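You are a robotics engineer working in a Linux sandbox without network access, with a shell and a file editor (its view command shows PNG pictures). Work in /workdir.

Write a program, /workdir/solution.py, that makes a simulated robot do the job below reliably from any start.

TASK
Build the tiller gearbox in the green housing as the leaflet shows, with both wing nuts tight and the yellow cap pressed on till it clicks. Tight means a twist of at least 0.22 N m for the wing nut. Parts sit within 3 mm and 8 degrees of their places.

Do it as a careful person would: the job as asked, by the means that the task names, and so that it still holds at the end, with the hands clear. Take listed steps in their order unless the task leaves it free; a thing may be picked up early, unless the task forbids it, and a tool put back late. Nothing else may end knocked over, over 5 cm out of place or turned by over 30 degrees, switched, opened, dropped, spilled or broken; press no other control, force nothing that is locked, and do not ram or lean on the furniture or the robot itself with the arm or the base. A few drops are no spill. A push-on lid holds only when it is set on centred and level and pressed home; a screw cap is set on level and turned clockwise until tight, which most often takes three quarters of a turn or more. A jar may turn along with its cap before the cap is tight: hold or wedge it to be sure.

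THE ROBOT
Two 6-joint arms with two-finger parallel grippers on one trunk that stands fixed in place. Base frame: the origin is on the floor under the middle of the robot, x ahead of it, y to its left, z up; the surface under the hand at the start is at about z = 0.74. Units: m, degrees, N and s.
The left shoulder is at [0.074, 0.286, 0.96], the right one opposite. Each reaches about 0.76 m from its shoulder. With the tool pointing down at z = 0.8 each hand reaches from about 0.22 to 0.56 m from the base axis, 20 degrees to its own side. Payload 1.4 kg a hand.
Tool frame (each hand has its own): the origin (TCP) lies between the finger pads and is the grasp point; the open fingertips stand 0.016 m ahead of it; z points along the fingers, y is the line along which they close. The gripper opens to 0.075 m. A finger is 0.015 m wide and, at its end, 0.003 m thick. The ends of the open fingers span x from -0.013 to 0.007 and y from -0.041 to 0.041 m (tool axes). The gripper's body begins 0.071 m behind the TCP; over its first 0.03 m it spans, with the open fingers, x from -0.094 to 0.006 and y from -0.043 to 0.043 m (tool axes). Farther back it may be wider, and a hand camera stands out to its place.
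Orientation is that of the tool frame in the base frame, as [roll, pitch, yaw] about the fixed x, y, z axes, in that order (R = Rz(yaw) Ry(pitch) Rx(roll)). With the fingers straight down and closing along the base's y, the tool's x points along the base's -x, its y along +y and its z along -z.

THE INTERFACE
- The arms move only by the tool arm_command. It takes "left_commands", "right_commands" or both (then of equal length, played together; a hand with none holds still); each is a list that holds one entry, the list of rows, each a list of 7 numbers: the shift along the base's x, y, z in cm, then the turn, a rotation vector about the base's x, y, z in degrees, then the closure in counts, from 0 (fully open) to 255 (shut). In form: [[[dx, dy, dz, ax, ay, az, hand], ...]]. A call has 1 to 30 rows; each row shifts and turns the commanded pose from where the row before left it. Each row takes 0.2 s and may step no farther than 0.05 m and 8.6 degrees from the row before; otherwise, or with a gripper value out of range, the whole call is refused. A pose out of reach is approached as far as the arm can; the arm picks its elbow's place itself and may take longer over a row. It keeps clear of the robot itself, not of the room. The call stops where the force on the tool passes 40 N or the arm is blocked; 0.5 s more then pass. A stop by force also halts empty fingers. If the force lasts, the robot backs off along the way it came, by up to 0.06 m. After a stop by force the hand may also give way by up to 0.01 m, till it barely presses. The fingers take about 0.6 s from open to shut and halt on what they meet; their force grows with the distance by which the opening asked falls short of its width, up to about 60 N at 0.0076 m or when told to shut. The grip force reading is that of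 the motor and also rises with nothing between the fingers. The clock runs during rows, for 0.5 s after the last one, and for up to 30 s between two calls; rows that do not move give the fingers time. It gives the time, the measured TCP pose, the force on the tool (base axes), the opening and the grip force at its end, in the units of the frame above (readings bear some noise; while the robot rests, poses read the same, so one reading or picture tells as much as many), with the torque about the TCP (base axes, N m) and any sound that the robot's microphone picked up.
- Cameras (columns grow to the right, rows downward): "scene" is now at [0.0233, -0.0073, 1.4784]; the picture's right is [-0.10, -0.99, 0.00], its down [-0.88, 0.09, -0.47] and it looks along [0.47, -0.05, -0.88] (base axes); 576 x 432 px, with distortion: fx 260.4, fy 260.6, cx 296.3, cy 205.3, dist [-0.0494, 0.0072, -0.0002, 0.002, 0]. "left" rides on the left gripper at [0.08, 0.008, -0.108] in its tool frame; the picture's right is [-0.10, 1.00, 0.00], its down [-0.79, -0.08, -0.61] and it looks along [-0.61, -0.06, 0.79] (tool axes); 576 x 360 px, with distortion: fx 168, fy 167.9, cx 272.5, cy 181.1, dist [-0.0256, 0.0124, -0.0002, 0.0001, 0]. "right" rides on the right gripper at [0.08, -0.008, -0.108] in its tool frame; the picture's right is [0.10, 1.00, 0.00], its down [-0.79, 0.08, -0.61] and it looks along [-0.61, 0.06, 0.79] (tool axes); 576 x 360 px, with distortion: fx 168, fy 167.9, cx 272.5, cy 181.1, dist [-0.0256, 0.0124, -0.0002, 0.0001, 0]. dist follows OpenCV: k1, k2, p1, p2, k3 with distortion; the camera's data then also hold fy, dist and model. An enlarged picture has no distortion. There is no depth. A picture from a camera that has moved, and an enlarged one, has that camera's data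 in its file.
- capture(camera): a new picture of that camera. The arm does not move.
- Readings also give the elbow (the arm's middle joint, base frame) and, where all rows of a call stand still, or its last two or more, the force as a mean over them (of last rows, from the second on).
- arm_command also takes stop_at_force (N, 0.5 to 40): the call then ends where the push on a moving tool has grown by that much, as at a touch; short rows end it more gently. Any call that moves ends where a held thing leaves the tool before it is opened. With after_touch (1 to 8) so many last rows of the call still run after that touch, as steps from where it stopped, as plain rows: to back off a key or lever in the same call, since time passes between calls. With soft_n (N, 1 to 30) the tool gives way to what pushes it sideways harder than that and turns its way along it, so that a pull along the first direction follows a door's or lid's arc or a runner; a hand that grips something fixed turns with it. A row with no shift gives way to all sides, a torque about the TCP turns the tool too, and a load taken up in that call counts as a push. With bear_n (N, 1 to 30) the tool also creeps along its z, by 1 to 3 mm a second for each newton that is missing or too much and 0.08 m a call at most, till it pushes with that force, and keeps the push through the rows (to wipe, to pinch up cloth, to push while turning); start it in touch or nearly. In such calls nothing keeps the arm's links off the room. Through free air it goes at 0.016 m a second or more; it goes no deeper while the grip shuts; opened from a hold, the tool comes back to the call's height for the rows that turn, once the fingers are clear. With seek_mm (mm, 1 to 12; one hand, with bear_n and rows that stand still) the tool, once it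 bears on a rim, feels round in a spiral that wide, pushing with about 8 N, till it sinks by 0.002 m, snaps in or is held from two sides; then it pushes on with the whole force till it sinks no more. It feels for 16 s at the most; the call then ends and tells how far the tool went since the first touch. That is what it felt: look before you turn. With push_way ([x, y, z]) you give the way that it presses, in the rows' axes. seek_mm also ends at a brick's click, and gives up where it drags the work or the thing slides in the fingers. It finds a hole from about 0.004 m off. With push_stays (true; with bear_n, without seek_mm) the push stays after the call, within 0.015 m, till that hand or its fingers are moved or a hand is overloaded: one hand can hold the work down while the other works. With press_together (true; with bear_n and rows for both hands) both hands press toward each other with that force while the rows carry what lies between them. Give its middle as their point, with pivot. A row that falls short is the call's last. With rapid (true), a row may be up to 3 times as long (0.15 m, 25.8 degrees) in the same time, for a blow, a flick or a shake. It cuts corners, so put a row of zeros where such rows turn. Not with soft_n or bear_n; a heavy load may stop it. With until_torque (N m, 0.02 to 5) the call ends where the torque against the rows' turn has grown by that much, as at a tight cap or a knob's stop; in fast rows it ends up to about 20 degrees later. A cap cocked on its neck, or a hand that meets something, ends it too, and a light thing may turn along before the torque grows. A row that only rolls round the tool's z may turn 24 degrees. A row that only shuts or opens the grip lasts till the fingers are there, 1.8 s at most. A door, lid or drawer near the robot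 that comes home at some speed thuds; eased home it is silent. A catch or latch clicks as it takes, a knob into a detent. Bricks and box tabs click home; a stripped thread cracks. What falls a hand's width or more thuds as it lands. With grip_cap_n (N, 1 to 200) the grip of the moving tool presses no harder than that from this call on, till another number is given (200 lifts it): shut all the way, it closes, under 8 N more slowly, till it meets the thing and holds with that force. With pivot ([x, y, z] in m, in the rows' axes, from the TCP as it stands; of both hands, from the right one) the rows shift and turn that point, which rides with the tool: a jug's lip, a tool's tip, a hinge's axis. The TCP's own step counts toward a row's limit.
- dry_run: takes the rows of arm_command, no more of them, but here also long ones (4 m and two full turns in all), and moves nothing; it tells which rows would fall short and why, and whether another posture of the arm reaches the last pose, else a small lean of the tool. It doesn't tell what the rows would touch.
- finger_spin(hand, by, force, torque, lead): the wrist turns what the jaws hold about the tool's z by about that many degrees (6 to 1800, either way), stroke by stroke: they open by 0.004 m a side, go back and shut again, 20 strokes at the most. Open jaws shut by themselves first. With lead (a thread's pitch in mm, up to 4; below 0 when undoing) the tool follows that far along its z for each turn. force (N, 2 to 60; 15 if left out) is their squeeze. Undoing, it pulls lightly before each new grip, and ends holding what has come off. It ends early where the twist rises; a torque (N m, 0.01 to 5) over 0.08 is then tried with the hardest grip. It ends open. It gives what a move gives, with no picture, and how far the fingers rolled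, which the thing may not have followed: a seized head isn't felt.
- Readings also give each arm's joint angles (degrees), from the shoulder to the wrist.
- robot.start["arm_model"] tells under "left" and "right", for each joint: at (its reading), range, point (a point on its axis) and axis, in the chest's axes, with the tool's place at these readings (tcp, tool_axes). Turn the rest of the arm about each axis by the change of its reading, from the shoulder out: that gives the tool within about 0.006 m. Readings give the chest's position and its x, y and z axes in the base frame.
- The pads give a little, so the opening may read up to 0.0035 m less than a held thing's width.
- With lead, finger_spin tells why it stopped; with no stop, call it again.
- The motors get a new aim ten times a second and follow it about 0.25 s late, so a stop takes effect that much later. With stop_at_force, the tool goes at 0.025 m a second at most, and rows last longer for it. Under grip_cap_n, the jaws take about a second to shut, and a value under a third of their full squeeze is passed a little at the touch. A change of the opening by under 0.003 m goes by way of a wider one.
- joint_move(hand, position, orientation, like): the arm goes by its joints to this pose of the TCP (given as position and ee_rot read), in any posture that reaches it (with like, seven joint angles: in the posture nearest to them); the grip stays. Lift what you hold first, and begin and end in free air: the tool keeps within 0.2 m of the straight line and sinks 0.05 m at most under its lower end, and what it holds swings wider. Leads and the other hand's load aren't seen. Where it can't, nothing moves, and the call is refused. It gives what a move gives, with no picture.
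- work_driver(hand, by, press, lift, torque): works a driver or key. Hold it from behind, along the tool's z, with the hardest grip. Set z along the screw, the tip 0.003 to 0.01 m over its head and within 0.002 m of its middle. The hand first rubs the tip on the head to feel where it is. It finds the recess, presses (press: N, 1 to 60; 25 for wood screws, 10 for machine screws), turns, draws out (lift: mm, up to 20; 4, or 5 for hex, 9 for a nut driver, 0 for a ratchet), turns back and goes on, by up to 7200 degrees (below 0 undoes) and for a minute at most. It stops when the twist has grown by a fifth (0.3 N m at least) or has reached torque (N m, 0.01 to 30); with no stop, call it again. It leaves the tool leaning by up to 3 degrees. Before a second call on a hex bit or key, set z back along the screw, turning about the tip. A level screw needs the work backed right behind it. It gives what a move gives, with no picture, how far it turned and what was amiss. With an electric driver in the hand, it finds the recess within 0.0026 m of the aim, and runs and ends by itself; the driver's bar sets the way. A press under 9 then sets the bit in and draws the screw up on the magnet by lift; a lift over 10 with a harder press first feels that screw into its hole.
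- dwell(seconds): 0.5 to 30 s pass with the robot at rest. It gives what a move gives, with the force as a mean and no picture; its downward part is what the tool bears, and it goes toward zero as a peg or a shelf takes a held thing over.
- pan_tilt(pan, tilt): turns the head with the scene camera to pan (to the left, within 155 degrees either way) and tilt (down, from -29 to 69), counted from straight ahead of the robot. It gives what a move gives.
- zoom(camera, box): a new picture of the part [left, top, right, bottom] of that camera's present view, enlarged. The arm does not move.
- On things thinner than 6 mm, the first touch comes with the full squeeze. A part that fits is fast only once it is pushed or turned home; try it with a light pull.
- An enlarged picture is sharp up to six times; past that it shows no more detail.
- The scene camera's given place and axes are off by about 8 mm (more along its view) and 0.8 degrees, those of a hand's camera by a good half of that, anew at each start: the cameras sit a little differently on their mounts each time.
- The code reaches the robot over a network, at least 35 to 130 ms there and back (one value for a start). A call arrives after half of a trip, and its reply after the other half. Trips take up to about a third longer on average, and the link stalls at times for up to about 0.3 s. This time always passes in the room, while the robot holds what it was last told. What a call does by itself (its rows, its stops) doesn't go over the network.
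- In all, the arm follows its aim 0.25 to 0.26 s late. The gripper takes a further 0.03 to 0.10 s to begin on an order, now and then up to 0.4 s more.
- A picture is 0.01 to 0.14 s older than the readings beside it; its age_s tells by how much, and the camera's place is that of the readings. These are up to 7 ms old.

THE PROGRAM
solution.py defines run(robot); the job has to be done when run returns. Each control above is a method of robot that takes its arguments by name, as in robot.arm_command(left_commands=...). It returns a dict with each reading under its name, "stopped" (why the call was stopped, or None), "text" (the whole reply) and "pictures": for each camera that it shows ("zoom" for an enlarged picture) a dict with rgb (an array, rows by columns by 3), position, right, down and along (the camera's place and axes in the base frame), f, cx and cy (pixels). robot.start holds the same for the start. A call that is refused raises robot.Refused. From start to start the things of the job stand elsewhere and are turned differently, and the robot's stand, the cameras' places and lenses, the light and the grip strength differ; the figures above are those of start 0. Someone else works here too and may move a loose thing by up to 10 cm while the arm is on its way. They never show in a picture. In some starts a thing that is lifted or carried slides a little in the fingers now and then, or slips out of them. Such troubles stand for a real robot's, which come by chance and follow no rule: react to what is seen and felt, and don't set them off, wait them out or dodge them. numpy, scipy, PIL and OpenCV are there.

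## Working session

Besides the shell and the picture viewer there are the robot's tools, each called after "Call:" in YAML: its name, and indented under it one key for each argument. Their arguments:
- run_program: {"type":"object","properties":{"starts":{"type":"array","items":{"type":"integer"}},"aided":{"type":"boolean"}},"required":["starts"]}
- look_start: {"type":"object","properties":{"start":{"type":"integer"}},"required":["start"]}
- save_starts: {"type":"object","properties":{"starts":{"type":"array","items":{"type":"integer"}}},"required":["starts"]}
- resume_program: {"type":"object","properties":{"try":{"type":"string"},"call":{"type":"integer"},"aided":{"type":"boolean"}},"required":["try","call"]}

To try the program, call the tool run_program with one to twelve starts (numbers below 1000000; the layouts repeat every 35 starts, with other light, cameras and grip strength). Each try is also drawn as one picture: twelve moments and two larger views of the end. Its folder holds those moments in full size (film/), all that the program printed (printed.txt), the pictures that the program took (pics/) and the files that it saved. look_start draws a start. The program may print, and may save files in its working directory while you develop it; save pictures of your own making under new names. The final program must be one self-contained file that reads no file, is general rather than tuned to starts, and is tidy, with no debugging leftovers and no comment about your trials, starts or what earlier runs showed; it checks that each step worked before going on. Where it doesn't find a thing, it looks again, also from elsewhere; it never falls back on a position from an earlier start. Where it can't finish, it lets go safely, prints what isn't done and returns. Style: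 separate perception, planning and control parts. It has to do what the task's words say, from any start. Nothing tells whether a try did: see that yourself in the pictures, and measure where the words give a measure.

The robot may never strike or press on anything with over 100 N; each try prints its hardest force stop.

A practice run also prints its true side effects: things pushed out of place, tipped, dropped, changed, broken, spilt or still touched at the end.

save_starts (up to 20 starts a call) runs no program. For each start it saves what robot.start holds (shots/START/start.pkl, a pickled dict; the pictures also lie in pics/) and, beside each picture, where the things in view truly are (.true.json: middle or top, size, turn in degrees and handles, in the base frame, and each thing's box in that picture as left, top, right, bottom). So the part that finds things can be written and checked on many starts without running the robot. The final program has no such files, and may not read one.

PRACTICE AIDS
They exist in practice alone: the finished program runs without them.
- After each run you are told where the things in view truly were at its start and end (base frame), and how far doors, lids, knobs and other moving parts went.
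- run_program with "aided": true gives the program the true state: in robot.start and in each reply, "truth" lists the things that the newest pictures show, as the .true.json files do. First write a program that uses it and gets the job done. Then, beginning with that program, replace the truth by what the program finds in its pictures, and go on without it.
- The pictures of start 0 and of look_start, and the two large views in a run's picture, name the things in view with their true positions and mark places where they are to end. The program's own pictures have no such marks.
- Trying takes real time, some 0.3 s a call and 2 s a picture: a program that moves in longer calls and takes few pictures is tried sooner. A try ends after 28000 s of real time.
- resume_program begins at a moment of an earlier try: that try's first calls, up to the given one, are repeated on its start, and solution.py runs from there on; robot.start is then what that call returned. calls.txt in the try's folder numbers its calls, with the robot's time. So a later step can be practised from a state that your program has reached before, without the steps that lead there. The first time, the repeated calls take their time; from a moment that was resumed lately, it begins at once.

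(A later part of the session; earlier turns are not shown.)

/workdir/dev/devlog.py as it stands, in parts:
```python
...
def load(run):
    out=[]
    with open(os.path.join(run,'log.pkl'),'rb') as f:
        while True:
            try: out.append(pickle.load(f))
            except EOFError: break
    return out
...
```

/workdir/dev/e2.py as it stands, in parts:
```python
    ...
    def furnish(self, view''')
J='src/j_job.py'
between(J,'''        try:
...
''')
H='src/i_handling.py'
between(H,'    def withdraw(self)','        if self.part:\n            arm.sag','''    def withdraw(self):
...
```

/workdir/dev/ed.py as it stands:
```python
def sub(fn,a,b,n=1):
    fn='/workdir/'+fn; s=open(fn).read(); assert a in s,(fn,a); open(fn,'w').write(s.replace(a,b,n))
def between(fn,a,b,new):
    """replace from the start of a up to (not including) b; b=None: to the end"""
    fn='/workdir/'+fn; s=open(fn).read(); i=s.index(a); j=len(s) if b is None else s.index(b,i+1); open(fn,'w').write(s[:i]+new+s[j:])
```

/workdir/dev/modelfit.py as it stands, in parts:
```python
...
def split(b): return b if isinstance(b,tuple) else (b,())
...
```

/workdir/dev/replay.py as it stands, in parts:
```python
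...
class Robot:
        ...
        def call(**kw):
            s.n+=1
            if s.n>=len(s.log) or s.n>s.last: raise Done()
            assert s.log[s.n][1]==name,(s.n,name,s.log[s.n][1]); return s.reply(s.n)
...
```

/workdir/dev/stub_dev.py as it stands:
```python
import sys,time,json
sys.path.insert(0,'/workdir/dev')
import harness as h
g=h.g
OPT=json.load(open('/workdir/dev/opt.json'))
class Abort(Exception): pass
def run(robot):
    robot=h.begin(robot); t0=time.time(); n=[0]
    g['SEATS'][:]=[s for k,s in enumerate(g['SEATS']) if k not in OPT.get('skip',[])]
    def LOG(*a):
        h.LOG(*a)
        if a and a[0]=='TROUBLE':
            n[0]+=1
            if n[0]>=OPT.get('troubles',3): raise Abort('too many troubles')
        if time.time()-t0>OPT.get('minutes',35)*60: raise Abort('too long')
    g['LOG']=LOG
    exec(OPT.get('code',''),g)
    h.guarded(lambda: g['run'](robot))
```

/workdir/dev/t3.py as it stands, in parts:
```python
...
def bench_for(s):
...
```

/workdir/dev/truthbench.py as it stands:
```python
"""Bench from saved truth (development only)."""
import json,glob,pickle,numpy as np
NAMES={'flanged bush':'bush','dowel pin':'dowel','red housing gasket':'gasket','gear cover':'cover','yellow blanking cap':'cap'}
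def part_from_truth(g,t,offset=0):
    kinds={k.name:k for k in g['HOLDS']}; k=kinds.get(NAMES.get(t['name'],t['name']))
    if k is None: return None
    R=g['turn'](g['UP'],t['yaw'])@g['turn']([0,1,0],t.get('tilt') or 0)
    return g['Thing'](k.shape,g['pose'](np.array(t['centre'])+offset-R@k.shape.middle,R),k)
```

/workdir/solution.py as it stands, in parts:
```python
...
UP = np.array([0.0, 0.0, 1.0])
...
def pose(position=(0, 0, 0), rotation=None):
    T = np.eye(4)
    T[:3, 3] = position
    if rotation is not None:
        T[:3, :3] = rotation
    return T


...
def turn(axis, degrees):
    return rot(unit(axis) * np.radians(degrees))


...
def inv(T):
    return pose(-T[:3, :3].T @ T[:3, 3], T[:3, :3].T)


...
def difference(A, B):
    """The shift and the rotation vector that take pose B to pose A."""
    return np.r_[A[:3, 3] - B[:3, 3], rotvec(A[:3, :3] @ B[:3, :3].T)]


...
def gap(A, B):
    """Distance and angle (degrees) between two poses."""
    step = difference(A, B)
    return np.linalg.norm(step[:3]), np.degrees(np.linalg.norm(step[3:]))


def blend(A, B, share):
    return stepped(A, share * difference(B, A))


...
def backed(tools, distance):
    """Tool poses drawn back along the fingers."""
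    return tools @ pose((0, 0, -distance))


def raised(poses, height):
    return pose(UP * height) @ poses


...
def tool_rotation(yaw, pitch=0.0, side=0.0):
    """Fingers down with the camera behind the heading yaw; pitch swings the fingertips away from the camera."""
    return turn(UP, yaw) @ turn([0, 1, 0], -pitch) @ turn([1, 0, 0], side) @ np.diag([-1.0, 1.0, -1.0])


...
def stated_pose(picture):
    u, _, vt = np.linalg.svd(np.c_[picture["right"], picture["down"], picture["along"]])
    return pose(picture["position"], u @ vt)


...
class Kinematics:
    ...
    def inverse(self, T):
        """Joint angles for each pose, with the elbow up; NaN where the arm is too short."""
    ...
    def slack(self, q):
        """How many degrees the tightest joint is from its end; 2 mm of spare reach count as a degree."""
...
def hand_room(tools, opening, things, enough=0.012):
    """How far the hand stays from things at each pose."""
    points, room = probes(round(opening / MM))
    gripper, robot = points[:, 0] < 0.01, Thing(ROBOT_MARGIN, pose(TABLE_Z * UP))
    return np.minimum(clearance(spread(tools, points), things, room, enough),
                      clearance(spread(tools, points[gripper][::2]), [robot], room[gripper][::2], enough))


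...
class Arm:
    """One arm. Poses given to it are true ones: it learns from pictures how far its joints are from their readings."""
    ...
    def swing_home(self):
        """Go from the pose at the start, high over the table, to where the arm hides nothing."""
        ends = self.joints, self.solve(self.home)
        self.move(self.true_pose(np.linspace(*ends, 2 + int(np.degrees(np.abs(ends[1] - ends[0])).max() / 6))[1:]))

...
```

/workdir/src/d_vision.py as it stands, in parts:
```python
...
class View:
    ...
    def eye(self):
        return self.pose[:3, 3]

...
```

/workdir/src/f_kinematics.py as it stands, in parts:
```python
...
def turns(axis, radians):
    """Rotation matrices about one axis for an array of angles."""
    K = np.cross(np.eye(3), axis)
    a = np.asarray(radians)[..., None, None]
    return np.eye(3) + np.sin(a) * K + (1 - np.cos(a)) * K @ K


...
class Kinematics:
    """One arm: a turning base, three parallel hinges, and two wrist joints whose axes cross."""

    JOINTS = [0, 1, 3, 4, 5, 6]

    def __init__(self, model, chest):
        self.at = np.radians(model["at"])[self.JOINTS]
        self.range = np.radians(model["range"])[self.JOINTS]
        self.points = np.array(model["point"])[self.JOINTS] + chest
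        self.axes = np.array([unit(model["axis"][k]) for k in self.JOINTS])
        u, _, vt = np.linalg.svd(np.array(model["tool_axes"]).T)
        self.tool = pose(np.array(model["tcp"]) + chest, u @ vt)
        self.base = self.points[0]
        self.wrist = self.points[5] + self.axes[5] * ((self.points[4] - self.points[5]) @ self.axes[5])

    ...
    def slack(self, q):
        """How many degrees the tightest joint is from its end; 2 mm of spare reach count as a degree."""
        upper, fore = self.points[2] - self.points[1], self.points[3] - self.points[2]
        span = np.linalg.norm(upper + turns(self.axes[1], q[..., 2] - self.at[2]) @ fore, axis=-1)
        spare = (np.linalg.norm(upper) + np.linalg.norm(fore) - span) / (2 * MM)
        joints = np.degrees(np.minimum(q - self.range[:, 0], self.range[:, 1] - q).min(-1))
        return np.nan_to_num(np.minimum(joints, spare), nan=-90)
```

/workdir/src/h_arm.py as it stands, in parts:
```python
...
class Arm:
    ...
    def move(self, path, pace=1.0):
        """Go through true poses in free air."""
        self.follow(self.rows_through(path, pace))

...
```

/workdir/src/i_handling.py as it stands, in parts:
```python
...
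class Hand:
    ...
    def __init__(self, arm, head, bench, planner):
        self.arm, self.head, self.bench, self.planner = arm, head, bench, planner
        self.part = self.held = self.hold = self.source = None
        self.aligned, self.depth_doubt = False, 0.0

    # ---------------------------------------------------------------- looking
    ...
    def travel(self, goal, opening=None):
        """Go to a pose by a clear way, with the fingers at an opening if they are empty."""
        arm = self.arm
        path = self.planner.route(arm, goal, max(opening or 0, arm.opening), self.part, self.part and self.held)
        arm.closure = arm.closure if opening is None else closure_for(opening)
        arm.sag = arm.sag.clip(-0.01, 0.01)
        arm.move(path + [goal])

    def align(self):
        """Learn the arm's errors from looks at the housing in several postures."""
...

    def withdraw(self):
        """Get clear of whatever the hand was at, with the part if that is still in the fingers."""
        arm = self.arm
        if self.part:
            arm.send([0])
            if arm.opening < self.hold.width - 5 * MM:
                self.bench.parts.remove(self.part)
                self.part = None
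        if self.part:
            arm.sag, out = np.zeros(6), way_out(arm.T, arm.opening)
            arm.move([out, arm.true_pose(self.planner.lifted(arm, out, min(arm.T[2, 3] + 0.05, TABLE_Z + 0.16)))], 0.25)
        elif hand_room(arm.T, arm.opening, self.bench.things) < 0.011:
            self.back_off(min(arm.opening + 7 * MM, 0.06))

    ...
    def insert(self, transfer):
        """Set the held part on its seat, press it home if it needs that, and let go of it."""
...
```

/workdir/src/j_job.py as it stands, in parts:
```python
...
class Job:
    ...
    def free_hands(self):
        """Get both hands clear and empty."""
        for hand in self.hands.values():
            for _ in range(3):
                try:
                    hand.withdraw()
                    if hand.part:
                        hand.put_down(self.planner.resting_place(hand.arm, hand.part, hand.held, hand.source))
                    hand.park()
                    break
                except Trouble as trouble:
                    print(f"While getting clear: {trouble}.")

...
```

View /workdir/view/a.png

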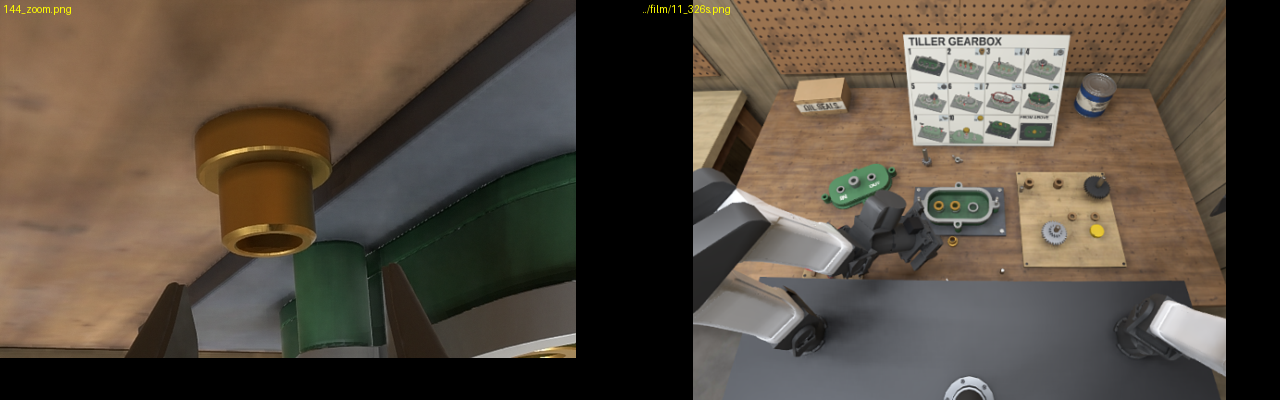

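```bash
cd /workdir; cat > dev/probe.py <<'E'
import json,pickle,re
def run(robot):
    arm=Arm(robot,'left'); arm.swing_home(); kin=arm.kinematics
    def dry(poses):
        rows=[];last=arm.aim
        for P in poses:
            c=difference(P,last); last=P; rows.append([*np.r_[c[:3]*100,np.degrees(c[3:])].tolist(),0])
        return robot.dry_run(left_commands=[rows])['text']
    p={k:np.array(v) for k,v in json.load(open('/workdir/runs/041_start19/pics/144_zoom.json')).items()}
    T=stated_pose(p)@inv(arm.stated_mount)
    up=raised(T,0.12)
    LOG('A',dry([blend(arm.aim,up,0.5),up]+[raised(T,z) for z in (0.09,0.06,0.03,0.0,-0.01)]+[backed(T,d) for d in (-0.035,0,0.01,0.02,0.03)]+[raised(backed(T,0.01),z) for z in (0.02,0.04,0.06)]))
    rng=np.random.default_rng(0); S=[]
    while len(S)<900:
        P=np.array([pose((rng.uniform(0.16,0.45),rng.uniform(-0.1,0.6),rng.uniform(0.75,0.86)),turn(UP,rng.uniform(0,360))@turn([1,0,0],rng.uniform(0,66))@tool_rotation(rng.uniform(0,360),0)) for _ in range(500)])
        q=kin.inverse(P); ok=(kin.slack(q)>2.5)&(np.degrees(q[:,2])>125); P,q=P[ok],q[ok]
        ok=hand_room(P,0.04,[])>0.001; S+=list(zip(P[ok],q[ok]))
    out=[];left=list(range(len(S)));Q=np.array([s[1] for s in S]); t0=time.time()
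    while left and time.time()-t0<200:
        cur=arm.joints; last=arm.aim; chain=[];d=a=0
        while left and len(chain)<30:
            k=min(left,key=lambda k:np.abs(Q[k]-cur).max()); s,an=gap(S[k][0],last)
            if d+s>3.9 or a+an>700: break
            d+=s;a+=an;chain.append(k);left.remove(k);cur=Q[k];last=S[k][0]
        try: t=dry([S[k][0] for k in chain])
        except Exception as e: t='ERR '+str(e)
        out.append(([S[k] for k in chain],t))
    pickle.dump(out,open('probe.pkl','wb')); LOG(len(out),len(left))
E
cp dev/stub_dev.py solution.py; echo '{"code":"import time\nexec(open(\"/workdir/dev/probe.py\").read())"}' > dev/opt.json
```

```text
(no output)
```

Call:
run_program:
  starts: [19]

```text
start 19: the program ran to its end; ended at 9 s after 36 calls; force stops 0; side effects: none; picture: runs/042_start19/film.png
truly, at the start (base frame, m): flanged bush middle [0.259, 0.025, 0.751], turned 152.0 degrees; flanged bush middle [0.518, -0.044, 0.751], turned 152.0 degrees; flanged bush middle [0.532, -0.159, 0.751], turned 111.0 degrees; input pinion middle [0.514, 0.123, 0.78], turned -3.0 degrees; double gear middle [0.297, -0.206, 0.781], turned 116.0 degrees; output gear middle [0.419, -0.331, 0.793], turned 47.0 degrees; dowel pin middle [0.427, -0.138, 0.761], turned 55.0 degrees; dowel pin middle [0.208, -0.077, 0.752], turned -59.0 degrees; red housing gasket middle [0.25, 0.33, 0.758], turned -90.0 degrees; gear cover middle [0.443, 0.306, 0.761], turned -63.0 degrees; wing nut middle [0.173, 0.044, 0.749], turned -145.0 degrees; wing nut middle [0.53, 0.037, 0.749], turned 57.0 degrees; yellow blanking cap middle [0.31, -0.321, 0.754], turned -180.0 degrees; gearbox leaflet middle [0.679, -0.039, 0.873], turned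 -90.0 degrees
truly, at the end (base frame, m): flanged bush middle [0.259, 0.025, 0.751], turned 152.0 degrees; flanged bush middle [0.518, -0.044, 0.751], turned 152.0 degrees; flanged bush middle [0.532, -0.159, 0.751], turned 111.0 degrees; input pinion middle [0.514, 0.123, 0.78], turned -3.0 degrees; double gear middle [0.297, -0.206, 0.781], turned 116.0 degrees; output gear middle [0.419, -0.331, 0.793], turned 47.0 degrees; dowel pin middle [0.427, -0.138, 0.761], turned 55.0 degrees; dowel pin middle [0.208, -0.077, 0.752], turned -59.0 degrees; red housing gasket middle [0.25, 0.33, 0.758], turned -90.0 degrees; gear cover middle [0.443, 0.306, 0.761], turned -63.0 degrees; wing nut middle [0.173, 0.044, 0.749], turned -145.0 degrees; wing nut middle [0.53, 0.037, 0.749], turned 57.0 degrees; yellow blanking cap middle [0.31, -0.321, 0.754], turned -180.0 degrees; gearbox leaflet middle [0.679, -0.039, 0.873], turned -90.0 degrees
```

```bash
cd /workdir; cut -c1-1500 runs/042_start19/out.txt | head -20; python3 -c "
import pickle
o=pickle.load(open('runs/042_start19/probe.pkl','rb'))
for c,t in o[:3]+o[-2:]: print(len(c),t[:700])"
```

```text
   2    2s A every row is in reach
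  36   31s 34 0
30 left hand would fall short: row 28, 29, 30 (row 28: the arm would meet the robot's body; short by 0.052 m and 16.0 degrees; another posture of the arm reaches the last pose)
30 every row is in reach
30 every row is in reach
15 left hand would fall short: row 9, 10, 11, 12, 15 (row 9: the arm would meet the robot's body; short by 0.034 m and 8.0 degrees; another posture of the arm reaches the last pose)
1 every row is in reach
```

```bash
cd /workdir; cat > dev/t19.py <<'E'
from t3 import *
import re
b,arms=bench_for(19); kin=arms[0].kinematics
print(np.degrees(kin.range).round(0),kin.points,kin.wrist)
o=pickle.load(open('/workdir/runs/042_start19/probe.pkl','rb')); P=[];Q=[];bad=[]
for c,t in o:
    m=re.search(r'fall short: row ([\d, ]+)',t); rows=[int(x) for x in m.group(1).replace(',',' ').split()] if m else []
    for k,(T,q) in enumerate(c): P.append(T);Q.append(q);bad.append(k+1 in rows)
P,Q,bad=map(np.array,(P,Q,bad)); print(len(P),bad.sum())
def joint(Q,j,pt=None):
    T=np.eye(4)
    for k in range(j-1,-1,-1):
        s=np.zeros(Q.shape[:-1]+(4,4)); s[...,:3,:3]=turns(kin.axes[k],Q[...,k]-kin.at[k]); s[...,:3,3]=kin.points[k]-s[...,:3,:3]@kin.points[k]; s[...,3,3]=1; T=s@T
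    p=kin.points[j] if pt is None else pt
    return T[...,:3,:3]@p+T[...,:3,3]
W4=joint(Q,3); W=joint(Q,4,kin.wrist)
r=lambda X:np.linalg.norm((X-kin.base)[:,:2],axis=1)
idx=np.argsort(r(W4))
for k in idx[:70]: print('X' if bad[k] else ' ',np.degrees(Q[k]).round(0),'W4',W4[k].round(3),'%.3f'%r(W4)[k],'W',W[k].round(3),'%.3f'%r(W)[k])
print('rest bad')
for k in idx[70:]:
    if bad[k]: print('X',np.degrees(Q[k]).round(0),'W4',W4[k].round(3),'%.3f'%r(W4)[k],'W',W[k].round(3),'%.3f'%r(W)[k],P[k,:3,3])
E
python3 dev/t19.py
```

```text
[[-148.  173.]
 [ -88.  118.]
 [   2.  175.]
 [ -88.   88.]
 [   2.  178.]
 [-118.  118.]] [[0.06  0.3   0.919]
 [0.077 0.29  0.96 ]
 [0.125 0.264 1.218]
 [0.346 0.142 1.23 ]
 [0.381 0.123 1.156]
 [0.346 0.142 1.12 ]] [0.346 0.142 1.156]
911 117
X [  1. -30. 170.  -3. 119.  15.] W4 [0.15  0.298 1.039] 0.090 W [0.201 0.296 0.986] 0.141
X [ -2. -29. 168.  -1.  77. -18.] W4 [0.157 0.304 1.045] 0.098 W [0.207 0.306 0.99 ] 0.147
  [-13. -35. 159.  35.  67. -79.] W4 [0.161 0.324 1.088] 0.104 W [0.187 0.33  1.019] 0.131
X [-20. -23. 168.  -1.  59. -53.] W4 [0.159 0.336 1.037] 0.106 W [0.2   0.351 0.977] 0.149
X [-22. -19. 169.   1.  58. -35.] W4 [0.159 0.341 1.027] 0.108 W [0.192 0.354 0.962] 0.143
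X [ 36.  -4. 172. -34.  97. -12.] W4 [0.148 0.235 0.996] 0.109 W [0.19  0.204 0.944] 0.162
X [-18. -16. 170.  -3.  31.  -4.] W4 [0.164 0.334 1.02 ] 0.109 W [0.198 0.345 0.955] 0.145
X [ -2. -17. 168. -15. 118.  -8.] W4 [0.173 0.304 1.028] 0.114 W [0.225 0.306 0.975] 0.166
  [-26. -18. 168. -19. 113.  45.] W4 [0.162 0.35  1.031] 0.114 W [0.213 0.374 0.983] 0.170
X [ -3. -15. 169. -16.  53.   6.] W4 [0.174 0.307 1.021] 0.114 W [0.223 0.309 0.966] 0.164
X [ 14.  -9. 170. -32. 136.  50.] W4 [0.171 0.272 1.007] 0.114 W [0.226 0.259 0.96 ] 0.171
  [   2.    6.  172.  -36.   85. -103.] W4 [0.175 0.297 0.979] 0.115 W [0.22  0.296 0.921] 0.160
  [  5.  -5. 171.  -9. 104. -91.] W4 [0.175 0.29  1.   ] 0.116 W [0.204 0.288 0.932] 0.145
X [ -4.   2. 172. -25.  89.   0.] W4 [0.176 0.308 0.987] 0.116 W [0.214 0.311 0.924] 0.155
  [ 44. -23. 164.  -2. 104. -30.] W4 [0.144 0.218 1.049] 0.118 W [0.179 0.185 0.993] 0.166
  [ 23. -10. 168. -11. 125. -26.] W4 [0.171 0.253 1.016] 0.121 W [0.209 0.237 0.955] 0.162
X [ 50.  -8. 169. -26. 126.  68.] W4 [0.138 0.207 1.01 ] 0.122 W [0.172 0.167 0.958] 0.174
X [-23. -10. 167.  -8.  58.  21.] W4 [0.175 0.348 1.018] 0.125 W [0.21  0.362 0.954] 0.163
  [-35. -13. 166.   5.  55.  12.] W4 [0.163 0.372 1.028] 0.125 W [0.186 0.388 0.959] 0.154
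X [  5.  -5. 168.  -2.  82. -41.] W4 [0.186 0.288 1.007] 0.126 W [0.211 0.286 0.938] 0.151
  [  3.  13. 170. -51. 110.  85.] W4 [0.186 0.293 0.97 ] 0.127 W [0.242 0.291 0.922] 0.182
X [ -2.  -2. 168. -40.  51.  18.] W4 [0.188 0.304 1.   ] 0.128 W [0.248 0.306 0.956] 0.188
  [-12. -28. 154.  41.  81. -29.] W4 [0.186 0.326 1.099] 0.128 W [0.202 0.33  1.027] 0.145
  [  19.    9.  168.  -34.  116. -105.] W4 [0.187 0.256 0.98 ] 0.134 W [0.229 0.242 0.921] 0.179
  [ -4.  -1. 167.  -6. 112.  94.] W4 [0.194 0.309 1.001] 0.135 W [0.219 0.311 0.931] 0.160
  [  22.   12.  168.  -44.   94. -103.] W4 [0.185 0.249 0.974] 0.136 W [0.234 0.229 0.922] 0.188
  [-21. -14. 162.   0.  81. -82.] W4 [0.187 0.349 1.039] 0.137 W [0.223 0.363 0.976] 0.175
  [-18.   3. 167. -17. 118.  44.] W4 [0.19  0.343 0.993] 0.137 W [0.221 0.354 0.927] 0.170
  [-70.   3. 167. -51.  87.  20.] W4 [0.107 0.429 0.994] 0.137 W [0.13  0.489 0.958] 0.202
X [ 16. -16. 160.  -7. 117.  43.] W4 [0.192 0.261 1.05 ] 0.138 W [0.24  0.247 0.996] 0.188
  [-21.   7. 167. -25.  34. -73.] W4 [0.188 0.349 0.986] 0.138 W [0.224 0.363 0.923] 0.176
  [-29.  -9. 164. -24.  99.  42.] W4 [0.181 0.367 1.026] 0.138 W [0.23  0.394 0.978] 0.194
  [ 27. -11. 163.   2.  92. -74.] W4 [0.183 0.237 1.031] 0.138 W [0.212 0.223 0.964] 0.170
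  [  3.  -6. 164. -13. 100. -76.] W4 [0.199 0.293 1.018] 0.139 W [0.242 0.291 0.958] 0.182
  [-38.   6. 166. -35.  77.  49.] W4 [0.17  0.386 0.989] 0.140 W [0.21  0.417 0.934] 0.190
  [ 19. -16. 160.  23.  93. -71.] W4 [0.192 0.254 1.052] 0.140 W [0.209 0.248 0.98 ] 0.158
X [ 11.  30. 166. -56.  40.  79.] W4 [0.198 0.272 0.937] 0.141 W [0.244 0.263 0.88 ] 0.188
X [ 23.   7. 166. -22. 118.   2.] W4 [0.189 0.245 0.986] 0.141 W [0.222 0.231 0.921] 0.176
  [ -0.  -0. 164.   2.  79. -96.] W4 [0.203 0.301 1.005] 0.143 W [0.221 0.301 0.933] 0.161
X [ 25.  -0. 164. -35. 105.  -0.] W4 [0.19  0.24  1.005] 0.143 W [0.242 0.215 0.959] 0.201
X [ 28.   7. 165. -20.  91.  85.] W4 [0.187 0.232 0.987] 0.144 W [0.216 0.216 0.922] 0.178
X [ 31.  26. 166. -56.  54.  60.] W4 [0.183 0.225 0.944] 0.144 W [0.227 0.199 0.891] 0.195
  [ -1.  -4. 163.  -9.  97. -56.] W4 [0.207 0.304 1.017] 0.147 W [0.245 0.305 0.954] 0.185
X [  1. -10. 160. -13.  93. -16.] W4 [0.207 0.298 1.037] 0.147 W [0.257 0.297 0.983] 0.197
  [ -1.  15. 165. -16. 126. -69.] W4 [0.209 0.302 0.971] 0.149 W [0.231 0.302 0.9  ] 0.171
  [ 10. -19. 153.  47. 118. 115.] W4 [0.209 0.273 1.081] 0.151 W [0.207 0.273 1.007] 0.149
  [-12. -16. 155.  15.  75. -66.] W4 [0.209 0.332 1.068] 0.153 W [0.241 0.339 1.002] 0.185
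  [ 19.  13. 164. -32.  84. -86.] W4 [0.205 0.251 0.977] 0.153 W [0.246 0.237 0.917] 0.197
  [-31. -20. 151.  36.  88.  44.] W4 [0.192 0.378 1.094] 0.154 W [0.207 0.387 1.022] 0.171
  [  -9.    7.  163.  -26.   54. -105.] W4 [0.212 0.324 0.992] 0.154 W [0.256 0.33  0.933] 0.198
  [  8.   9. 163. -21. 116. -81.] W4 [0.212 0.278 0.987] 0.154 W [0.248 0.273 0.922] 0.190
  [ -9. -12. 157.  15.  72.  96.] W4 [0.212 0.324 1.05 ] 0.154 W [0.236 0.328 0.98 ] 0.179
  [ 21.  -8. 159. -21. 114.  22.] W4 [0.205 0.244 1.038] 0.156 W [0.258 0.224 0.992] 0.213
  [ 22. -18. 152.  35.  88.  82.] W4 [0.204 0.242 1.083] 0.156 W [0.218 0.237 1.011] 0.170
  [ -34.   38.  162.  -71.   55. -103.] W4 [0.19  0.387 0.918] 0.156 W [0.238 0.419 0.872] 0.214
  [ 12.   5. 162. -43.  95. -23.] W4 [0.212 0.267 0.998] 0.156 W [0.272 0.254 0.956] 0.217
  [-15.  13. 163. -33.  93.  91.] W4 [0.212 0.342 0.978] 0.157 W [0.255 0.354 0.919] 0.203
  [-18.  -9. 157.  -6.  68.   8.] W4 [0.21  0.348 1.044] 0.158 W [0.253 0.362 0.986] 0.203
  [  4.   6. 162. -13. 103. -65.] W4 [0.218 0.29  0.996] 0.158 W [0.249 0.288 0.929] 0.190
  [-15. -13. 155.  30.  93.  80.] W4 [0.213 0.341 1.059] 0.158 W [0.222 0.343 0.986] 0.168
  [ -1.  20. 163. -49.  82.  18.] W4 [0.218 0.303 0.961] 0.158 W [0.272 0.304 0.91 ] 0.212
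  [  3. -14. 154.  28. 107. -74.] W4 [0.218 0.293 1.066] 0.158 W [0.233 0.292 0.994] 0.174
  [  1.  21. 163. -45.  36.  98.] W4 [0.219 0.296 0.959] 0.159 W [0.268 0.295 0.903] 0.208
X [ -3.  23. 163. -66.  55.  41.] W4 [0.219 0.309 0.953] 0.159 W [0.283 0.312 0.916] 0.223
  [ -11.   -8.  157.   20.   81. -113.] W4 [0.216 0.33  1.043] 0.159 W [0.23  0.333 0.97 ] 0.173
X [ 39.  -5. 159.   8. 106.  23.] W4 [0.184 0.2   1.028] 0.159 W [0.202 0.185 0.958] 0.182
X [  5.   1. 160. -15.  87. -47.] W4 [0.219 0.285 1.012] 0.160 W [0.26  0.281 0.951] 0.201
  [ -12.   -2.  159.   10.  102. -112.] W4 [0.217 0.332 1.022] 0.160 W [0.234 0.336 0.95 ] 0.178
X [ -3.  -9. 157.  28.  87.  -4.] W4 [0.22  0.307 1.046] 0.160 W [0.226 0.307 0.972] 0.166
  [  -0.  -18.  149.   39.   88. -103.] W4 [0.221 0.3   1.095] 0.161 W [0.234 0.3   1.023] 0.174
rest bad
X [-19.  -1. 159.   5.  89. -13.] W4 [0.214 0.352 1.018] 0.163 W [0.234 0.359 0.947] 0.184 [0.237 0.368 0.775]
X [ 22.   1. 159. -10.  85. -45.] W4 [0.213 0.24  1.014] 0.164 W [0.247 0.226 0.95 ] 0.201 [0.306 0.22  0.788]
X [ 48.   6. 159. -23.  95.  81.] W4 [0.174 0.175 1.001] 0.169 W [0.204 0.142 0.943] 0.214 [0.248 0.05  0.804]
X [ 23.   1. 158.  -4.  75.  -7.] W4 [0.215 0.234 1.017] 0.169 W [0.244 0.221 0.95 ] 0.201 [0.257 0.176 0.784]
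X [-14.   5. 159.   2. 106. -30.] W4 [0.224 0.341 1.005] 0.169 W [0.242 0.345 0.934] 0.188 [0.228 0.411 0.775]
X [-17.   3. 158.  14.  81.   6.] W4 [0.222 0.35  1.013] 0.170 W [0.229 0.352 0.939] 0.177 [0.211 0.313 0.773]
X [ -6.   4. 158.  19.  70.  75.] W4 [0.229 0.319 1.01 ] 0.171 W [0.229 0.319 0.936] 0.170 [0.228 0.222 0.794]
X [ 16.  20. 159. -47.  75.  49.] W4 [0.226 0.251 0.964] 0.173 W [0.278 0.236 0.913] 0.227 [0.344 0.137 0.789]
X [-21.   7. 158. -28.  98.  20.] W4 [0.221 0.363 1.001] 0.173 W [0.268 0.382 0.947] 0.224 [0.342 0.42  0.797]
X [  2.  12. 159. -42.  61.   9.] W4 [0.234 0.292 0.986] 0.174 W [0.291 0.29  0.94 ] 0.232 [0.371 0.2   0.817]
X [ 13.  -4. 154.  30. 135.   6.] W4 [0.229 0.259 1.041] 0.174 W [0.229 0.26  0.967] 0.174 [0.212 0.381 0.847]
X [ 32.  16. 159.   1. 118. -45.] W4 [0.208 0.208 0.976] 0.175 W [0.214 0.204 0.903] 0.181 [0.253 0.304 0.768]
X [  2.  -1. 155.   4.  86.   6.] W4 [0.235 0.294 1.031] 0.175 W [0.263 0.293 0.962] 0.203 [0.283 0.275 0.792]
X [ 15.  37. 157. -69.  46.  92.] W4 [0.231 0.254 0.919] 0.177 W [0.29  0.238 0.876] 0.238 [0.323 0.077 0.826]
X [-92.   2. 156.  -2.  37. -23.] W4 [0.054 0.478 1.02 ] 0.178 W [0.053 0.508 0.952] 0.209 [0.175 0.522 0.832]
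X [-26.   3. 155.   5.  44.  -1.] W4 [0.223 0.381 1.02 ] 0.182 W [0.243 0.391 0.949] 0.204 [0.289 0.281 0.826]
X [ -4.  18. 157.  -6.  50.  13.] W4 [0.244 0.313 0.972] 0.184 W [0.258 0.314 0.899] 0.199 [0.248 0.199 0.771]
X [-32.  11. 156. -36.  57.  24.] W4 [0.218 0.397 0.996] 0.186 W [0.266 0.427 0.949] 0.243 [0.385 0.377 0.835]
X [ -7.  16. 156. -57.  80.  44.] W4 [0.245 0.323 0.979] 0.186 W [0.311 0.331 0.948] 0.253 [0.448 0.289 0.853]
X [ -9.  -7. 148.  40.  93. 115.] W4 [0.245 0.33  1.07 ] 0.188 W [0.245 0.33  0.996] 0.188 [0.267 0.301 0.828]
X [ -7.   0. 152.  12. 110.  14.] W4 [0.246 0.324 1.034] 0.188 W [0.265 0.326 0.963] 0.207 [0.26  0.372 0.797]
X [ 30.   7. 153. -21.  74.  19.] W4 [0.226 0.205 1.011] 0.192 W [0.268 0.182 0.954] 0.239 [0.299 0.097 0.808]
X [-13.  12. 154. -35. 141. -17.] W4 [0.247 0.343 0.996] 0.193 W [0.302 0.356 0.949] 0.249 [0.316 0.5   0.855]
X [ 23.  30. 154. -18.  42.  94.] W4 [0.239 0.222 0.939] 0.195 W [0.255 0.215 0.867] 0.212 [0.213 0.067 0.791]
X [-22.  -1. 149. -12. 101.  -5.] W4 [0.241 0.373 1.05 ] 0.196 W [0.29  0.393 0.997] 0.248 [0.353 0.458 0.852]
X [-22.  -7. 145.  44.  95. 114.] W4 [0.241 0.374 1.079] 0.196 W [0.238 0.373 1.005] 0.193 [0.257 0.353 0.835]
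X [  6.  14. 153.  18. 106. -14.] W4 [0.258 0.28  0.992] 0.199 W [0.252 0.281 0.918] 0.193 [0.204 0.343 0.765]
X [ -3.  19. 153.  14.  36.  -8.] W4 [0.259 0.31  0.977] 0.200 W [0.252 0.31  0.903] 0.192 [0.206 0.177 0.805]
X [ 44.  37. 152. -61.  58.  58.] W4 [0.205 0.16  0.92 ] 0.201 W [0.247 0.119 0.876] 0.260 [ 0.222 -0.024  0.785]
X [-52.  21. 151. -16.  44.   4.] W4 [0.186 0.463 0.971] 0.206 W [0.204 0.486 0.903] 0.236 [0.302 0.417 0.781]
X [ 44.  14. 151.  -8. 104. -34.] W4 [0.209 0.157 0.995] 0.206 W [0.229 0.137 0.927] 0.235 [0.293 0.164 0.77 ]
X [ 42.   5. 148.  41. 145.  86.] W4 [0.214 0.162 1.031] 0.207 W [0.2   0.174 0.959] 0.189 [0.249 0.28  0.833]
X [ 10.  18. 151.   5.  41.  18.] W4 [0.266 0.265 0.983] 0.209 W [0.274 0.264 0.91 ] 0.217 [0.221 0.137 0.807]
X [-48.  15. 150.  -6.  46.   9.] W4 [0.201 0.455 0.992] 0.210 W [0.218 0.475 0.923] 0.236 [0.308 0.395 0.8  ]
X [ 29.  14. 148.   0.  42.  -0.] W4 [0.251 0.194 1.002] 0.218 W [0.271 0.183 0.932] 0.241 [0.204 0.078 0.812]
X [ 32.  18. 148.  22. 144. -12.] W4 [0.247 0.183 0.988] 0.221 W [0.238 0.189 0.914] 0.210 [0.265 0.337 0.832]
X [-63.  33. 147. -17.  32.  34.] W4 [0.162 0.498 0.936] 0.223 W [0.172 0.516 0.865] 0.244 [0.301 0.432 0.79 ]
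X [ 44.   5. 142.  10. 138.  44.] W4 [0.222 0.144 1.05 ] 0.225 W [0.242 0.124 0.982] 0.254 [0.331 0.182 0.846]
X [ 48.  16. 146. -18. 108.  74.] W4 [0.211 0.133 1.   ] 0.225 W [0.24  0.101 0.94 ] 0.269 [0.31  0.041 0.795]
X [-10.   3. 141.  45. 125.  88.] W4 [0.282 0.338 1.06 ] 0.225 W [0.27  0.336 0.987] 0.213 [0.232 0.391 0.829]
X [-59.  10. 144.  16.  40. -24.] W4 [0.176 0.495 1.024] 0.227 W [0.183 0.505 0.951] 0.239 [0.272 0.428 0.826]
X [ 64.  11. 144.  -8. 144.  48.] W4 [0.158 0.095 1.021] 0.227 W [0.176 0.059 0.959] 0.268 [0.298 0.07  0.838]
X [ 60.  15. 145. -14. 142.  59.] W4 [0.174 0.101 1.005] 0.229 W [0.194 0.065 0.944] 0.270 [0.315 0.071 0.822]
X [ 52.  16. 144.  14. 140.  80.] W4 [0.203 0.118 1.004] 0.231 W [0.207 0.112 0.93 ] 0.238 [0.289 0.169 0.79 ]
X [ 33.  20. 145. -33.  81.  79.] W4 [0.253 0.173 0.988] 0.231 W [0.3   0.143 0.939] 0.287 [0.355 0.024 0.828]
X [ -1.   7. 141. -10.  73. -60.] W4 [0.292 0.304 1.045] 0.232 W [0.341 0.305 0.99 ] 0.281 [0.437 0.294 0.847]
X [-16.  28. 144. -33.  61.  -6.] W4 [0.29  0.366 0.959] 0.239 W [0.337 0.379 0.904] 0.288 [0.42  0.322 0.765]
X [ 53.  16. 142.  13. 135.  92.] W4 [0.204 0.109 1.01 ] 0.239 W [0.211 0.1   0.937] 0.251 [0.296 0.133 0.791]
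X [-20.  27. 143. -27.  50.  -5.] W4 [0.285 0.384 0.963] 0.240 W [0.327 0.4   0.904] 0.285 [0.403 0.317 0.774]
X [ 53.  31. 143. -52.  69.  37.] W4 [0.206 0.106 0.948] 0.243 W [0.244 0.056 0.909] 0.305 [ 0.241 -0.078  0.801]
X [ 60.  15. 139.  29. 147.  56.] W4 [0.185 0.084 1.022] 0.250 W [0.183 0.087 0.948] 0.247 [0.272 0.172 0.829]
X [-26.  28. 141.  39.  41. -64.] W4 [0.284 0.41  0.964] 0.250 W [0.253 0.395 0.898] 0.216 [0.224 0.27  0.784]
X [ 15.  28. 141. -10. 137. -55.] W4 [0.302 0.235 0.965] 0.250 W [0.327 0.228 0.896] 0.277 [0.373 0.368 0.805]
X [ 43.   8. 135.  -2. 105. -17.] W4 [0.244 0.129 1.063] 0.251 W [0.278 0.097 1.005] 0.298 [0.364 0.094 0.857]
X [-85.  30. 140.  -3.  31. -20.] W4 [0.081 0.552 0.959] 0.253 W [0.082 0.569 0.887] 0.270 [0.216 0.541 0.782]
X [-31.  21. 139.  -7.  40.  10.] W4 [0.279 0.431 0.995] 0.255 W [0.308 0.448 0.929] 0.289 [0.381 0.337 0.82 ]
X [ 35.  14. 137.  28.  60.  87.] W4 [0.27  0.153 1.031] 0.256 W [0.271 0.152 0.957] 0.258 [0.203 0.052 0.835]
X [ 59.   9. 134.  -3. 112.  -8.] W4 [0.191 0.079 1.06 ] 0.257 W [0.215 0.038 1.003] 0.305 [0.306 0.018 0.859]
X [ 72.  11. 135.  -6. 123.  41.] W4 [0.139 0.055 1.05 ] 0.258 W [0.154 0.009 0.994] 0.306 [ 0.24  -0.043  0.855]
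X [ 40.  22. 137. -12.  88. -26.] W4 [0.26  0.129 0.997] 0.263 W [0.291 0.103 0.935] 0.303 [0.342 0.076 0.773]
X [-44.  14. 133.  53.  51. -50.] W4 [0.251 0.486 1.044] 0.267 W [0.233 0.468 0.974] 0.242 [0.232 0.358 0.842]
X [  4.  21. 135.  19.  59.  21.] W4 [0.327 0.281 1.007] 0.268 W [0.333 0.281 0.933] 0.274 [0.297 0.183 0.797]
X [  1.  36. 136.  45. 139. -48.] W4 [0.328 0.297 0.941] 0.268 W [0.283 0.297 0.882] 0.223 [0.21  0.445 0.832]
X [-17.  22. 135.  47.  94.  45.] W4 [0.316 0.378 1.002] 0.268 W [0.287 0.369 0.935] 0.237 [0.198 0.321 0.796]
X [-14.  28. 136. -22.  53.  -9.] W4 [0.321 0.365 0.976] 0.269 W [0.366 0.376 0.918] 0.315 [0.439 0.298 0.784]
X [-20.  17. 134.  55. 122. 100.] W4 [0.314 0.39  1.028] 0.269 W [0.283 0.38  0.961] 0.237 [0.206 0.406 0.81 ]
X [ 38.  20. 134.   0. 124. -30.] W4 [0.274 0.134 1.013] 0.271 W [0.3   0.115 0.946] 0.303 [0.383 0.19  0.816]
X [ 52.  19. 134.   2. 122.  73.] W4 [0.225 0.085 1.016] 0.271 W [0.244 0.06  0.949] 0.302 [0.322 0.048 0.796]
X [ 48.  18. 133.  16.  97.  28.] W4 [0.242 0.097 1.025] 0.272 W [0.252 0.085 0.953] 0.288 [0.251 0.087 0.781]
X [ 34.  31. 135. -43.  66.  57.] W4 [0.286 0.146 0.963] 0.274 W [0.338 0.111 0.922] 0.336 [ 0.365 -0.03   0.828]
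X [-56.  17. 131.  14.  31. -30.] W4 [0.213 0.53  1.036] 0.276 W [0.225 0.548 0.966] 0.298 [0.332 0.471 0.855]
X [  7.  42. 133.  44. 134. -41.] W4 [0.335 0.265 0.919] 0.277 W [0.289 0.271 0.862] 0.231 [0.218 0.417 0.804]
X [ 34.  26. 133. -32.  48.   7.] W4 [0.291 0.145 0.988] 0.278 W [0.34  0.113 0.943] 0.337 [ 0.332 -0.021  0.835]
X [-28.  18. 130.  46. 107.  56.] W4 [0.307 0.433 1.035] 0.281 W [0.291 0.424 0.963] 0.263 [0.228 0.405 0.805]
X [-35.  27. 132.  -0.  33.   7.] W4 [0.292 0.462 0.987] 0.283 W [0.313 0.477 0.918] 0.309 [0.386 0.355 0.821]
X [ 60.  23. 131.  31. 125.  32.] W4 [0.202 0.055 1.011] 0.284 W [0.199 0.06  0.937] 0.278 [0.24 0.14 0.79]
X [ 49.  21. 130.   4.  60.  -6.] W4 [0.246 0.086 1.022] 0.284 W [0.267 0.062 0.955] 0.316 [ 0.222 -0.008  0.804]
X [ 26.  24. 131.   1.  89.  28.] W4 [0.316 0.176 1.004] 0.284 W [0.343 0.163 0.937] 0.314 [0.362 0.13  0.769]
X [-14.  32. 132.  69.  48. 110.] W4 [0.337 0.369 0.966] 0.286 W [0.28  0.354 0.922] 0.226 [0.247 0.201 0.852]
X [-14.  33. 131.  46.  92.  30.] W4 [0.34  0.369 0.964] 0.288 W [0.303 0.36  0.9  ] 0.251 [0.193 0.317 0.775]
X [-33.  26. 130.  40.  39. -57.] W4 [0.303 0.455 0.996] 0.289 W [0.285 0.444 0.926] 0.267 [0.29  0.321 0.805]
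X [ 44.  26. 130.  18. 131.  45.] W4 [0.267 0.099 0.996] 0.289 W [0.272 0.094 0.923] 0.296 [0.319 0.167 0.774]
X [-39.  38. 130.  44.  62. -16.] W4 [0.286 0.483 0.942] 0.291 W [0.256 0.459 0.879] 0.253 [0.209 0.334 0.771]
X [-75.  41. 130. -23.  35.  47.] W4 [0.137 0.581 0.929] 0.291 W [0.147 0.619 0.866] 0.330 [0.299 0.588 0.792]
X [-30.  25. 129.  -2.  42. -20.] W4 [0.314 0.445 1.006] 0.293 W [0.345 0.462 0.941] 0.328 [0.419 0.372 0.814]
X [-26.  30. 129.  35.  32.  -3.] W4 [0.325 0.429 0.98 ] 0.295 W [0.308 0.421 0.909] 0.276 [0.31  0.266 0.832]
X [-56.  39. 129.   7.  27.   3.] W4 [0.225 0.545 0.936] 0.296 W [0.229 0.551 0.863] 0.303 [0.332 0.437 0.785]
X [ -2.  41. 128.  54. 105. -10.] W4 [0.357 0.313 0.93 ] 0.298 W [0.307 0.31  0.876] 0.247 [0.164 0.354 0.79 ]
X [-46.  37. 128.  55.  43. -46.] W4 [0.27  0.516 0.952] 0.301 W [0.237 0.483 0.895] 0.255 [0.233 0.334 0.808]
X [-45.  38. 127.  39.  31.  98.] W4 [0.276 0.512 0.944] 0.303 W [0.253 0.49  0.877] 0.271 [0.359 0.362 0.832]
X [-28.  40. 126.  58.  48. 113.] W4 [0.331 0.445 0.937] 0.307 W [0.285 0.421 0.884] 0.256 [0.304 0.27  0.803]
X [-39.  33. 125. -21.  54. -17.] W4 [0.302 0.495 0.978] 0.311 W [0.341 0.527 0.925] 0.362 [0.448 0.5   0.793]
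```

```bash
cd /workdir; python3 - <<'E'
import sys; sys.path.insert(0,'dev')
from ed import *
sub('src/f_kinematics.py','''    JOINTS = [0, 1, 3, 4, 5, 6]
''','''    JOINTS = [0, 1, 3, 4, 5, 6]
    # With the elbow folded farther than this, the hand may meet the arm's own foot.
    FOLDED = 162
''')
sub('src/f_kinematics.py','''np.nan_to_num(np.minimum(joints, spare), nan=-90)''','''np.nan_to_num(np.min([joints, spare, self.FOLDED - np.degrees(q[..., 2])], axis=0), nan=-90)''')
sub('src/i_handling.py','''        self.aligned, self.depth_doubt = False, 0.0
''','''        self.aligned, self.depth_doubt, self.way_back = False, 0.0, []
''')
sub('src/i_handling.py','''        arm.move(path + [goal])
''','''        arm.move(path + [goal])
        self.way_back = path[:-4:-1]
''')
sub('src/i_handling.py','''    def withdraw(self):
        """Get clear of whatever the hand was at, with the part if that is still in the fingers."""
''','''    def withdraw(self, as_it_came):
        """Get clear of whatever the hand was at, with the part if that is still in the fingers."""
''')
sub('src/i_handling.py','''        if self.part:
            arm.sag, out =''','''        if as_it_came:
            arm.move(self.way_back if self.way_back and gap(arm.T, self.way_back[0])[0] < 0.06 else [raised(arm.T, 0.02)], 0.4)
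        elif self.part:
            arm.sag, out =''')
sub('src/j_job.py','''            for _ in range(3):
                try:
                    hand.withdraw()''','''            for attempt in range(4):
                try:
                    hand.withdraw(as_it_came=attempt % 2)''')
E
cat > dev/t17.py <<'E'
from t3 import *
E
(timeout 560 python3 dev/t3.py 0 1 2 3 4 5 6 7 8 9 > /tmp/a.txt & timeout 560 python3 dev/t3.py 10 11 12 13 14 15 16 17 18 19 > /tmp/b.txt; wait); cat /tmp/a.txt /tmp/b.txt | cut -c1-420
```

```text
housing 0.4873871294384186 [ 0.421 -0.063  0.74 ] [0.003 0.009 0.   ]
0 [ 0.418 -0.072] 15s bus:r0.7/0/0 bus:r0.7/0/0 bus:r2.8/25/25 inp:r3.0/30/30 dou:r0.7/0/0 out:r0.7/0/0 dow:r0.7/0/0 dow:r0.7/0/0 gas:l1.5/5/5 cov:l2.0/20/20 win:l2.4/5/5s195h16 win:r2.1/5/5s195h16 cap:r3.1/18/5
housing 0.05529321887712301 [0.252 0.006 0.74 ] [0.004 0.015 0.   ]
1 [ 0.248 -0.009] 30s bus:l0.7/0/0 NONE-middle bush NONE-output bush inp:r0.7/0/0 dou:r0.7/0/0 out:r0.7/0/0 dow:r0.7/0/0 dow:r1.6/0/0 gas:l0.9/0/0 NONE-cover win:r2.9/15/15s195h16 NONE-right wing nut NONE-cap
housing 0.4848427305642912 [ 0.429 -0.024  0.74 ] [ 0.01  -0.004  0.   ]
2 [ 0.42 -0.02] 188s bus:r0.7/0/0 bus:r0.7/0/0 bus:l12.6/45/35->[0.38 0.42]t100(156s) bus:l4.8/31/45 inp:r0.8/5/5 dou:r0.7/0/0 out:r3.0/30/30 dow:l2.7/10/10 gas:l1.1/0/0 cov:l2.7/25/25 win:l2.4/5/5s195h16 win:r2.0/5/5s195h16 cap:r3.3/20/20
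3 [0.42  0.029] 10s bus:l0.7/0/0 bus:r0.7/0/0 bus:r1.8/20/20 inp:r1.7/20/20 dou:l2.4/25/25 out:r0.7/0/0 dow:l0.8/5/5 dow:l1.3/10/10 gas:l1.0/0/0 cov:l0.7/5/5 win:l2.4/5/5s195h16 win:r2.0/5/5s195h16 cap:r5.4/35/35
4 [ 0.367 -0.071] 74s bus:r0.7/0/0 bus:r1.3/10/10 bus:r1.4/15/15 inp:r1.1/5/5 dou:r0.7/0/0 out:r0.7/0/0 dow:r26.5/5/5->[0.26 0.01]t90(27s) dow:l18.0/35/55 gas:l1.2/0/0 cov:l1.0/10/10 win:r2.4/5/5s195h16 win:r2.9/5/5s195h37 cap:r3.2/1/30
housing 0.5971631746706278 [0.362 0.016 0.74 ] [-0.005 -0.013  0.   ]
5 [0.367 0.029] 189s bus:r0.8/5/5 bus:l3.8/30/30 bus:l13.3/45/35->[0.36 0.49]t100(150s) bus:l5.4/21/55 inp:l2.0/20/20 dou:r0.7/0/0 out:r0.7/0/0 dow:r0.7/0/0 dow:r0.7/0/0 gas:l1.0/0/0 cov:l0.7/0/0 win:l4.5/15/15s195h37 win:r3.5/15/15s195h16 cap:r1.3/0/0
housing 0.455815123351453 [ 0.431 -0.071  0.74 ] [ 0.012 -0.002  0.   ]
6 [ 0.419 -0.07 ] 18s bus:r0.7/0/0 bus:r0.8/0/0 bus:r1.6/10/10 inp:r1.2/10/10 dou:r0.7/0/0 out:r0.7/1/0 dow:r0.7/0/0 dow:r0.9/0/0 gas:l1.5/5/5 cov:l1.8/20/20 win:l4.5/20/20s195h16 win:r11.7/30/30s195h16 cap:r3.8/25/25
housing 0.44997775354244857 [ 0.474 -0.056  0.74 ] [0.004 0.015 0.   ]
10 [ 0.47  -0.071] 30s bus:r0.9/0/0 bus:r2.9/25/25 bus:r4.2/35/35 inp:r0.9/5/5 dou:r0.7/0/0 out:r0.7/0/0 dow:r4.0/35/35 dow:r6.8/45/45 gas:l1.9/15/15 cov:l4.8/20/20->[ 0.29 -0.  ]t0(2s) cov:r1.0/10/10 win:l3.4/10/10s195h16 win:r2.9/10/10s195h16 cap:r4.7/23/40
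housing 0.271809725059384 [0.471 0.032 0.74 ] [0.003 0.002 0.   ]
11 [0.469 0.03 ] 21s bus:r2.4/25/25 bus:r1.7/5/5 bus:r3.8/30/30 inp:l0.7/0/0 dou:r5.8/24/50 out:r1.2/5/5 dow:l2.0/20/20 dow:r0.7/0/0 gas:l1.0/0/0 cov:l1.2/15/15 win:l2.4/5/5s195h16 win:l5.9/0/0->[0.29 0.  ]t0(5s) win:r2.3/5/5s195h16 cap:r1.9/11/20
12 [ 0.369 -0.064] 31s bus:r0.7/0/0 bus:r0.7/0/0 bus:r0.7/0/0 inp:r0.7/0/0 dou:r0.7/0/0 out:r0.9/5/5 dow:r1.1/5/5 dow:r1.3/15/15 gas:l1.5/10/10 cov:l1.0/10/10 win:l2.4/5/5s195h16 win:r7.4/10/10s120h16 cap:r1.3/0/0
13 [0.517 0.082] 57s bus:l0.7/0/0 bus:r4.0/35/35 bus:r7.1/45/45 inp:l0.8/5/5 dou:l6.8/45/45 out:r3.1/30/30 dow:r5.8/40/40 dow:r5.9/40/40 gas:l1.1/0/0 cov:l6.2/25/25->[0.34 0.13]t0(1s) cov:l1.6/10/10 win:l2.5/10/10s195h16 win:r11.1/30/30s120h16 cap:l3.3/20/20
14 [ 0.466 -0.12 ] 17s bus:r0.7/0/0 bus:r0.7/0/0 bus:r0.7/0/0 inp:r3.4/30/30 dou:r0.7/0/0 out:r0.7/0/0 dow:r0.9/0/0 dow:r0.7/0/0 gas:l3.1/25/25 cov:l3.8/35/35 win:l7.3/5/5->[ 0.29 -0.01]t0(6s) win:r2.9/10/10s195h16 win:l10.4/35/35->[ 0.29 -0.01]t0(3s) win:r1.8/5/5s195h16 cap:r1.3/0/0
15 [0.421 0.08 ] 10s bus:l0.7/0/0 bus:r1.8/20/20 bus:r2.4/25/25 inp:r3.9/35/35 dou:r1.6/16/20 out:r2.3/25/25 dow:l2.4/25/25 dow:r2.4/25/25 gas:l1.0/0/0 cov:l0.7/0/0 win:l2.4/5/5s195h16 win:l3.1/5/5s195h16 cap:l2.6/10/10
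16 [ 0.419 -0.069] 17s bus:r0.7/0/0 bus:r1.0/10/10 bus:r1.9/20/20 inp:r1.7/10/10 dou:r0.7/0/0 out:r5.6/40/40 dow:r0.7/0/0 dow:r1.8/20/20 gas:l1.6/5/5 cov:l1.7/20/20 win:l2.4/5/5s195h16 win:r7.7/5/5s120h16 cap:r1.3/0/0
17 [ 0.42  -0.121] 164s bus:r0.7/0/0 bus:r0.7/0/0 bus:r13.8/35/45->[0.29 0.02]t100(140s) bus:l5.6/29/50 inp:r0.7/0/0 dou:r3.4/30/30 out:r0.7/0/0 dow:r0.7/0/0 dow:r0.7/0/0 gas:l2.4/15/15 cov:l5.8/30/30 win:r2.4/5/5s195h16 win:r4.0/20/20s195h16 cap:r1.7/5/5
```

```bash
cd /workdir; rm -f shots/1/housing.npy; echo '{"troubles": 6, "minutes": 40}' > dev/opt.json
```

```text
(no output)
```

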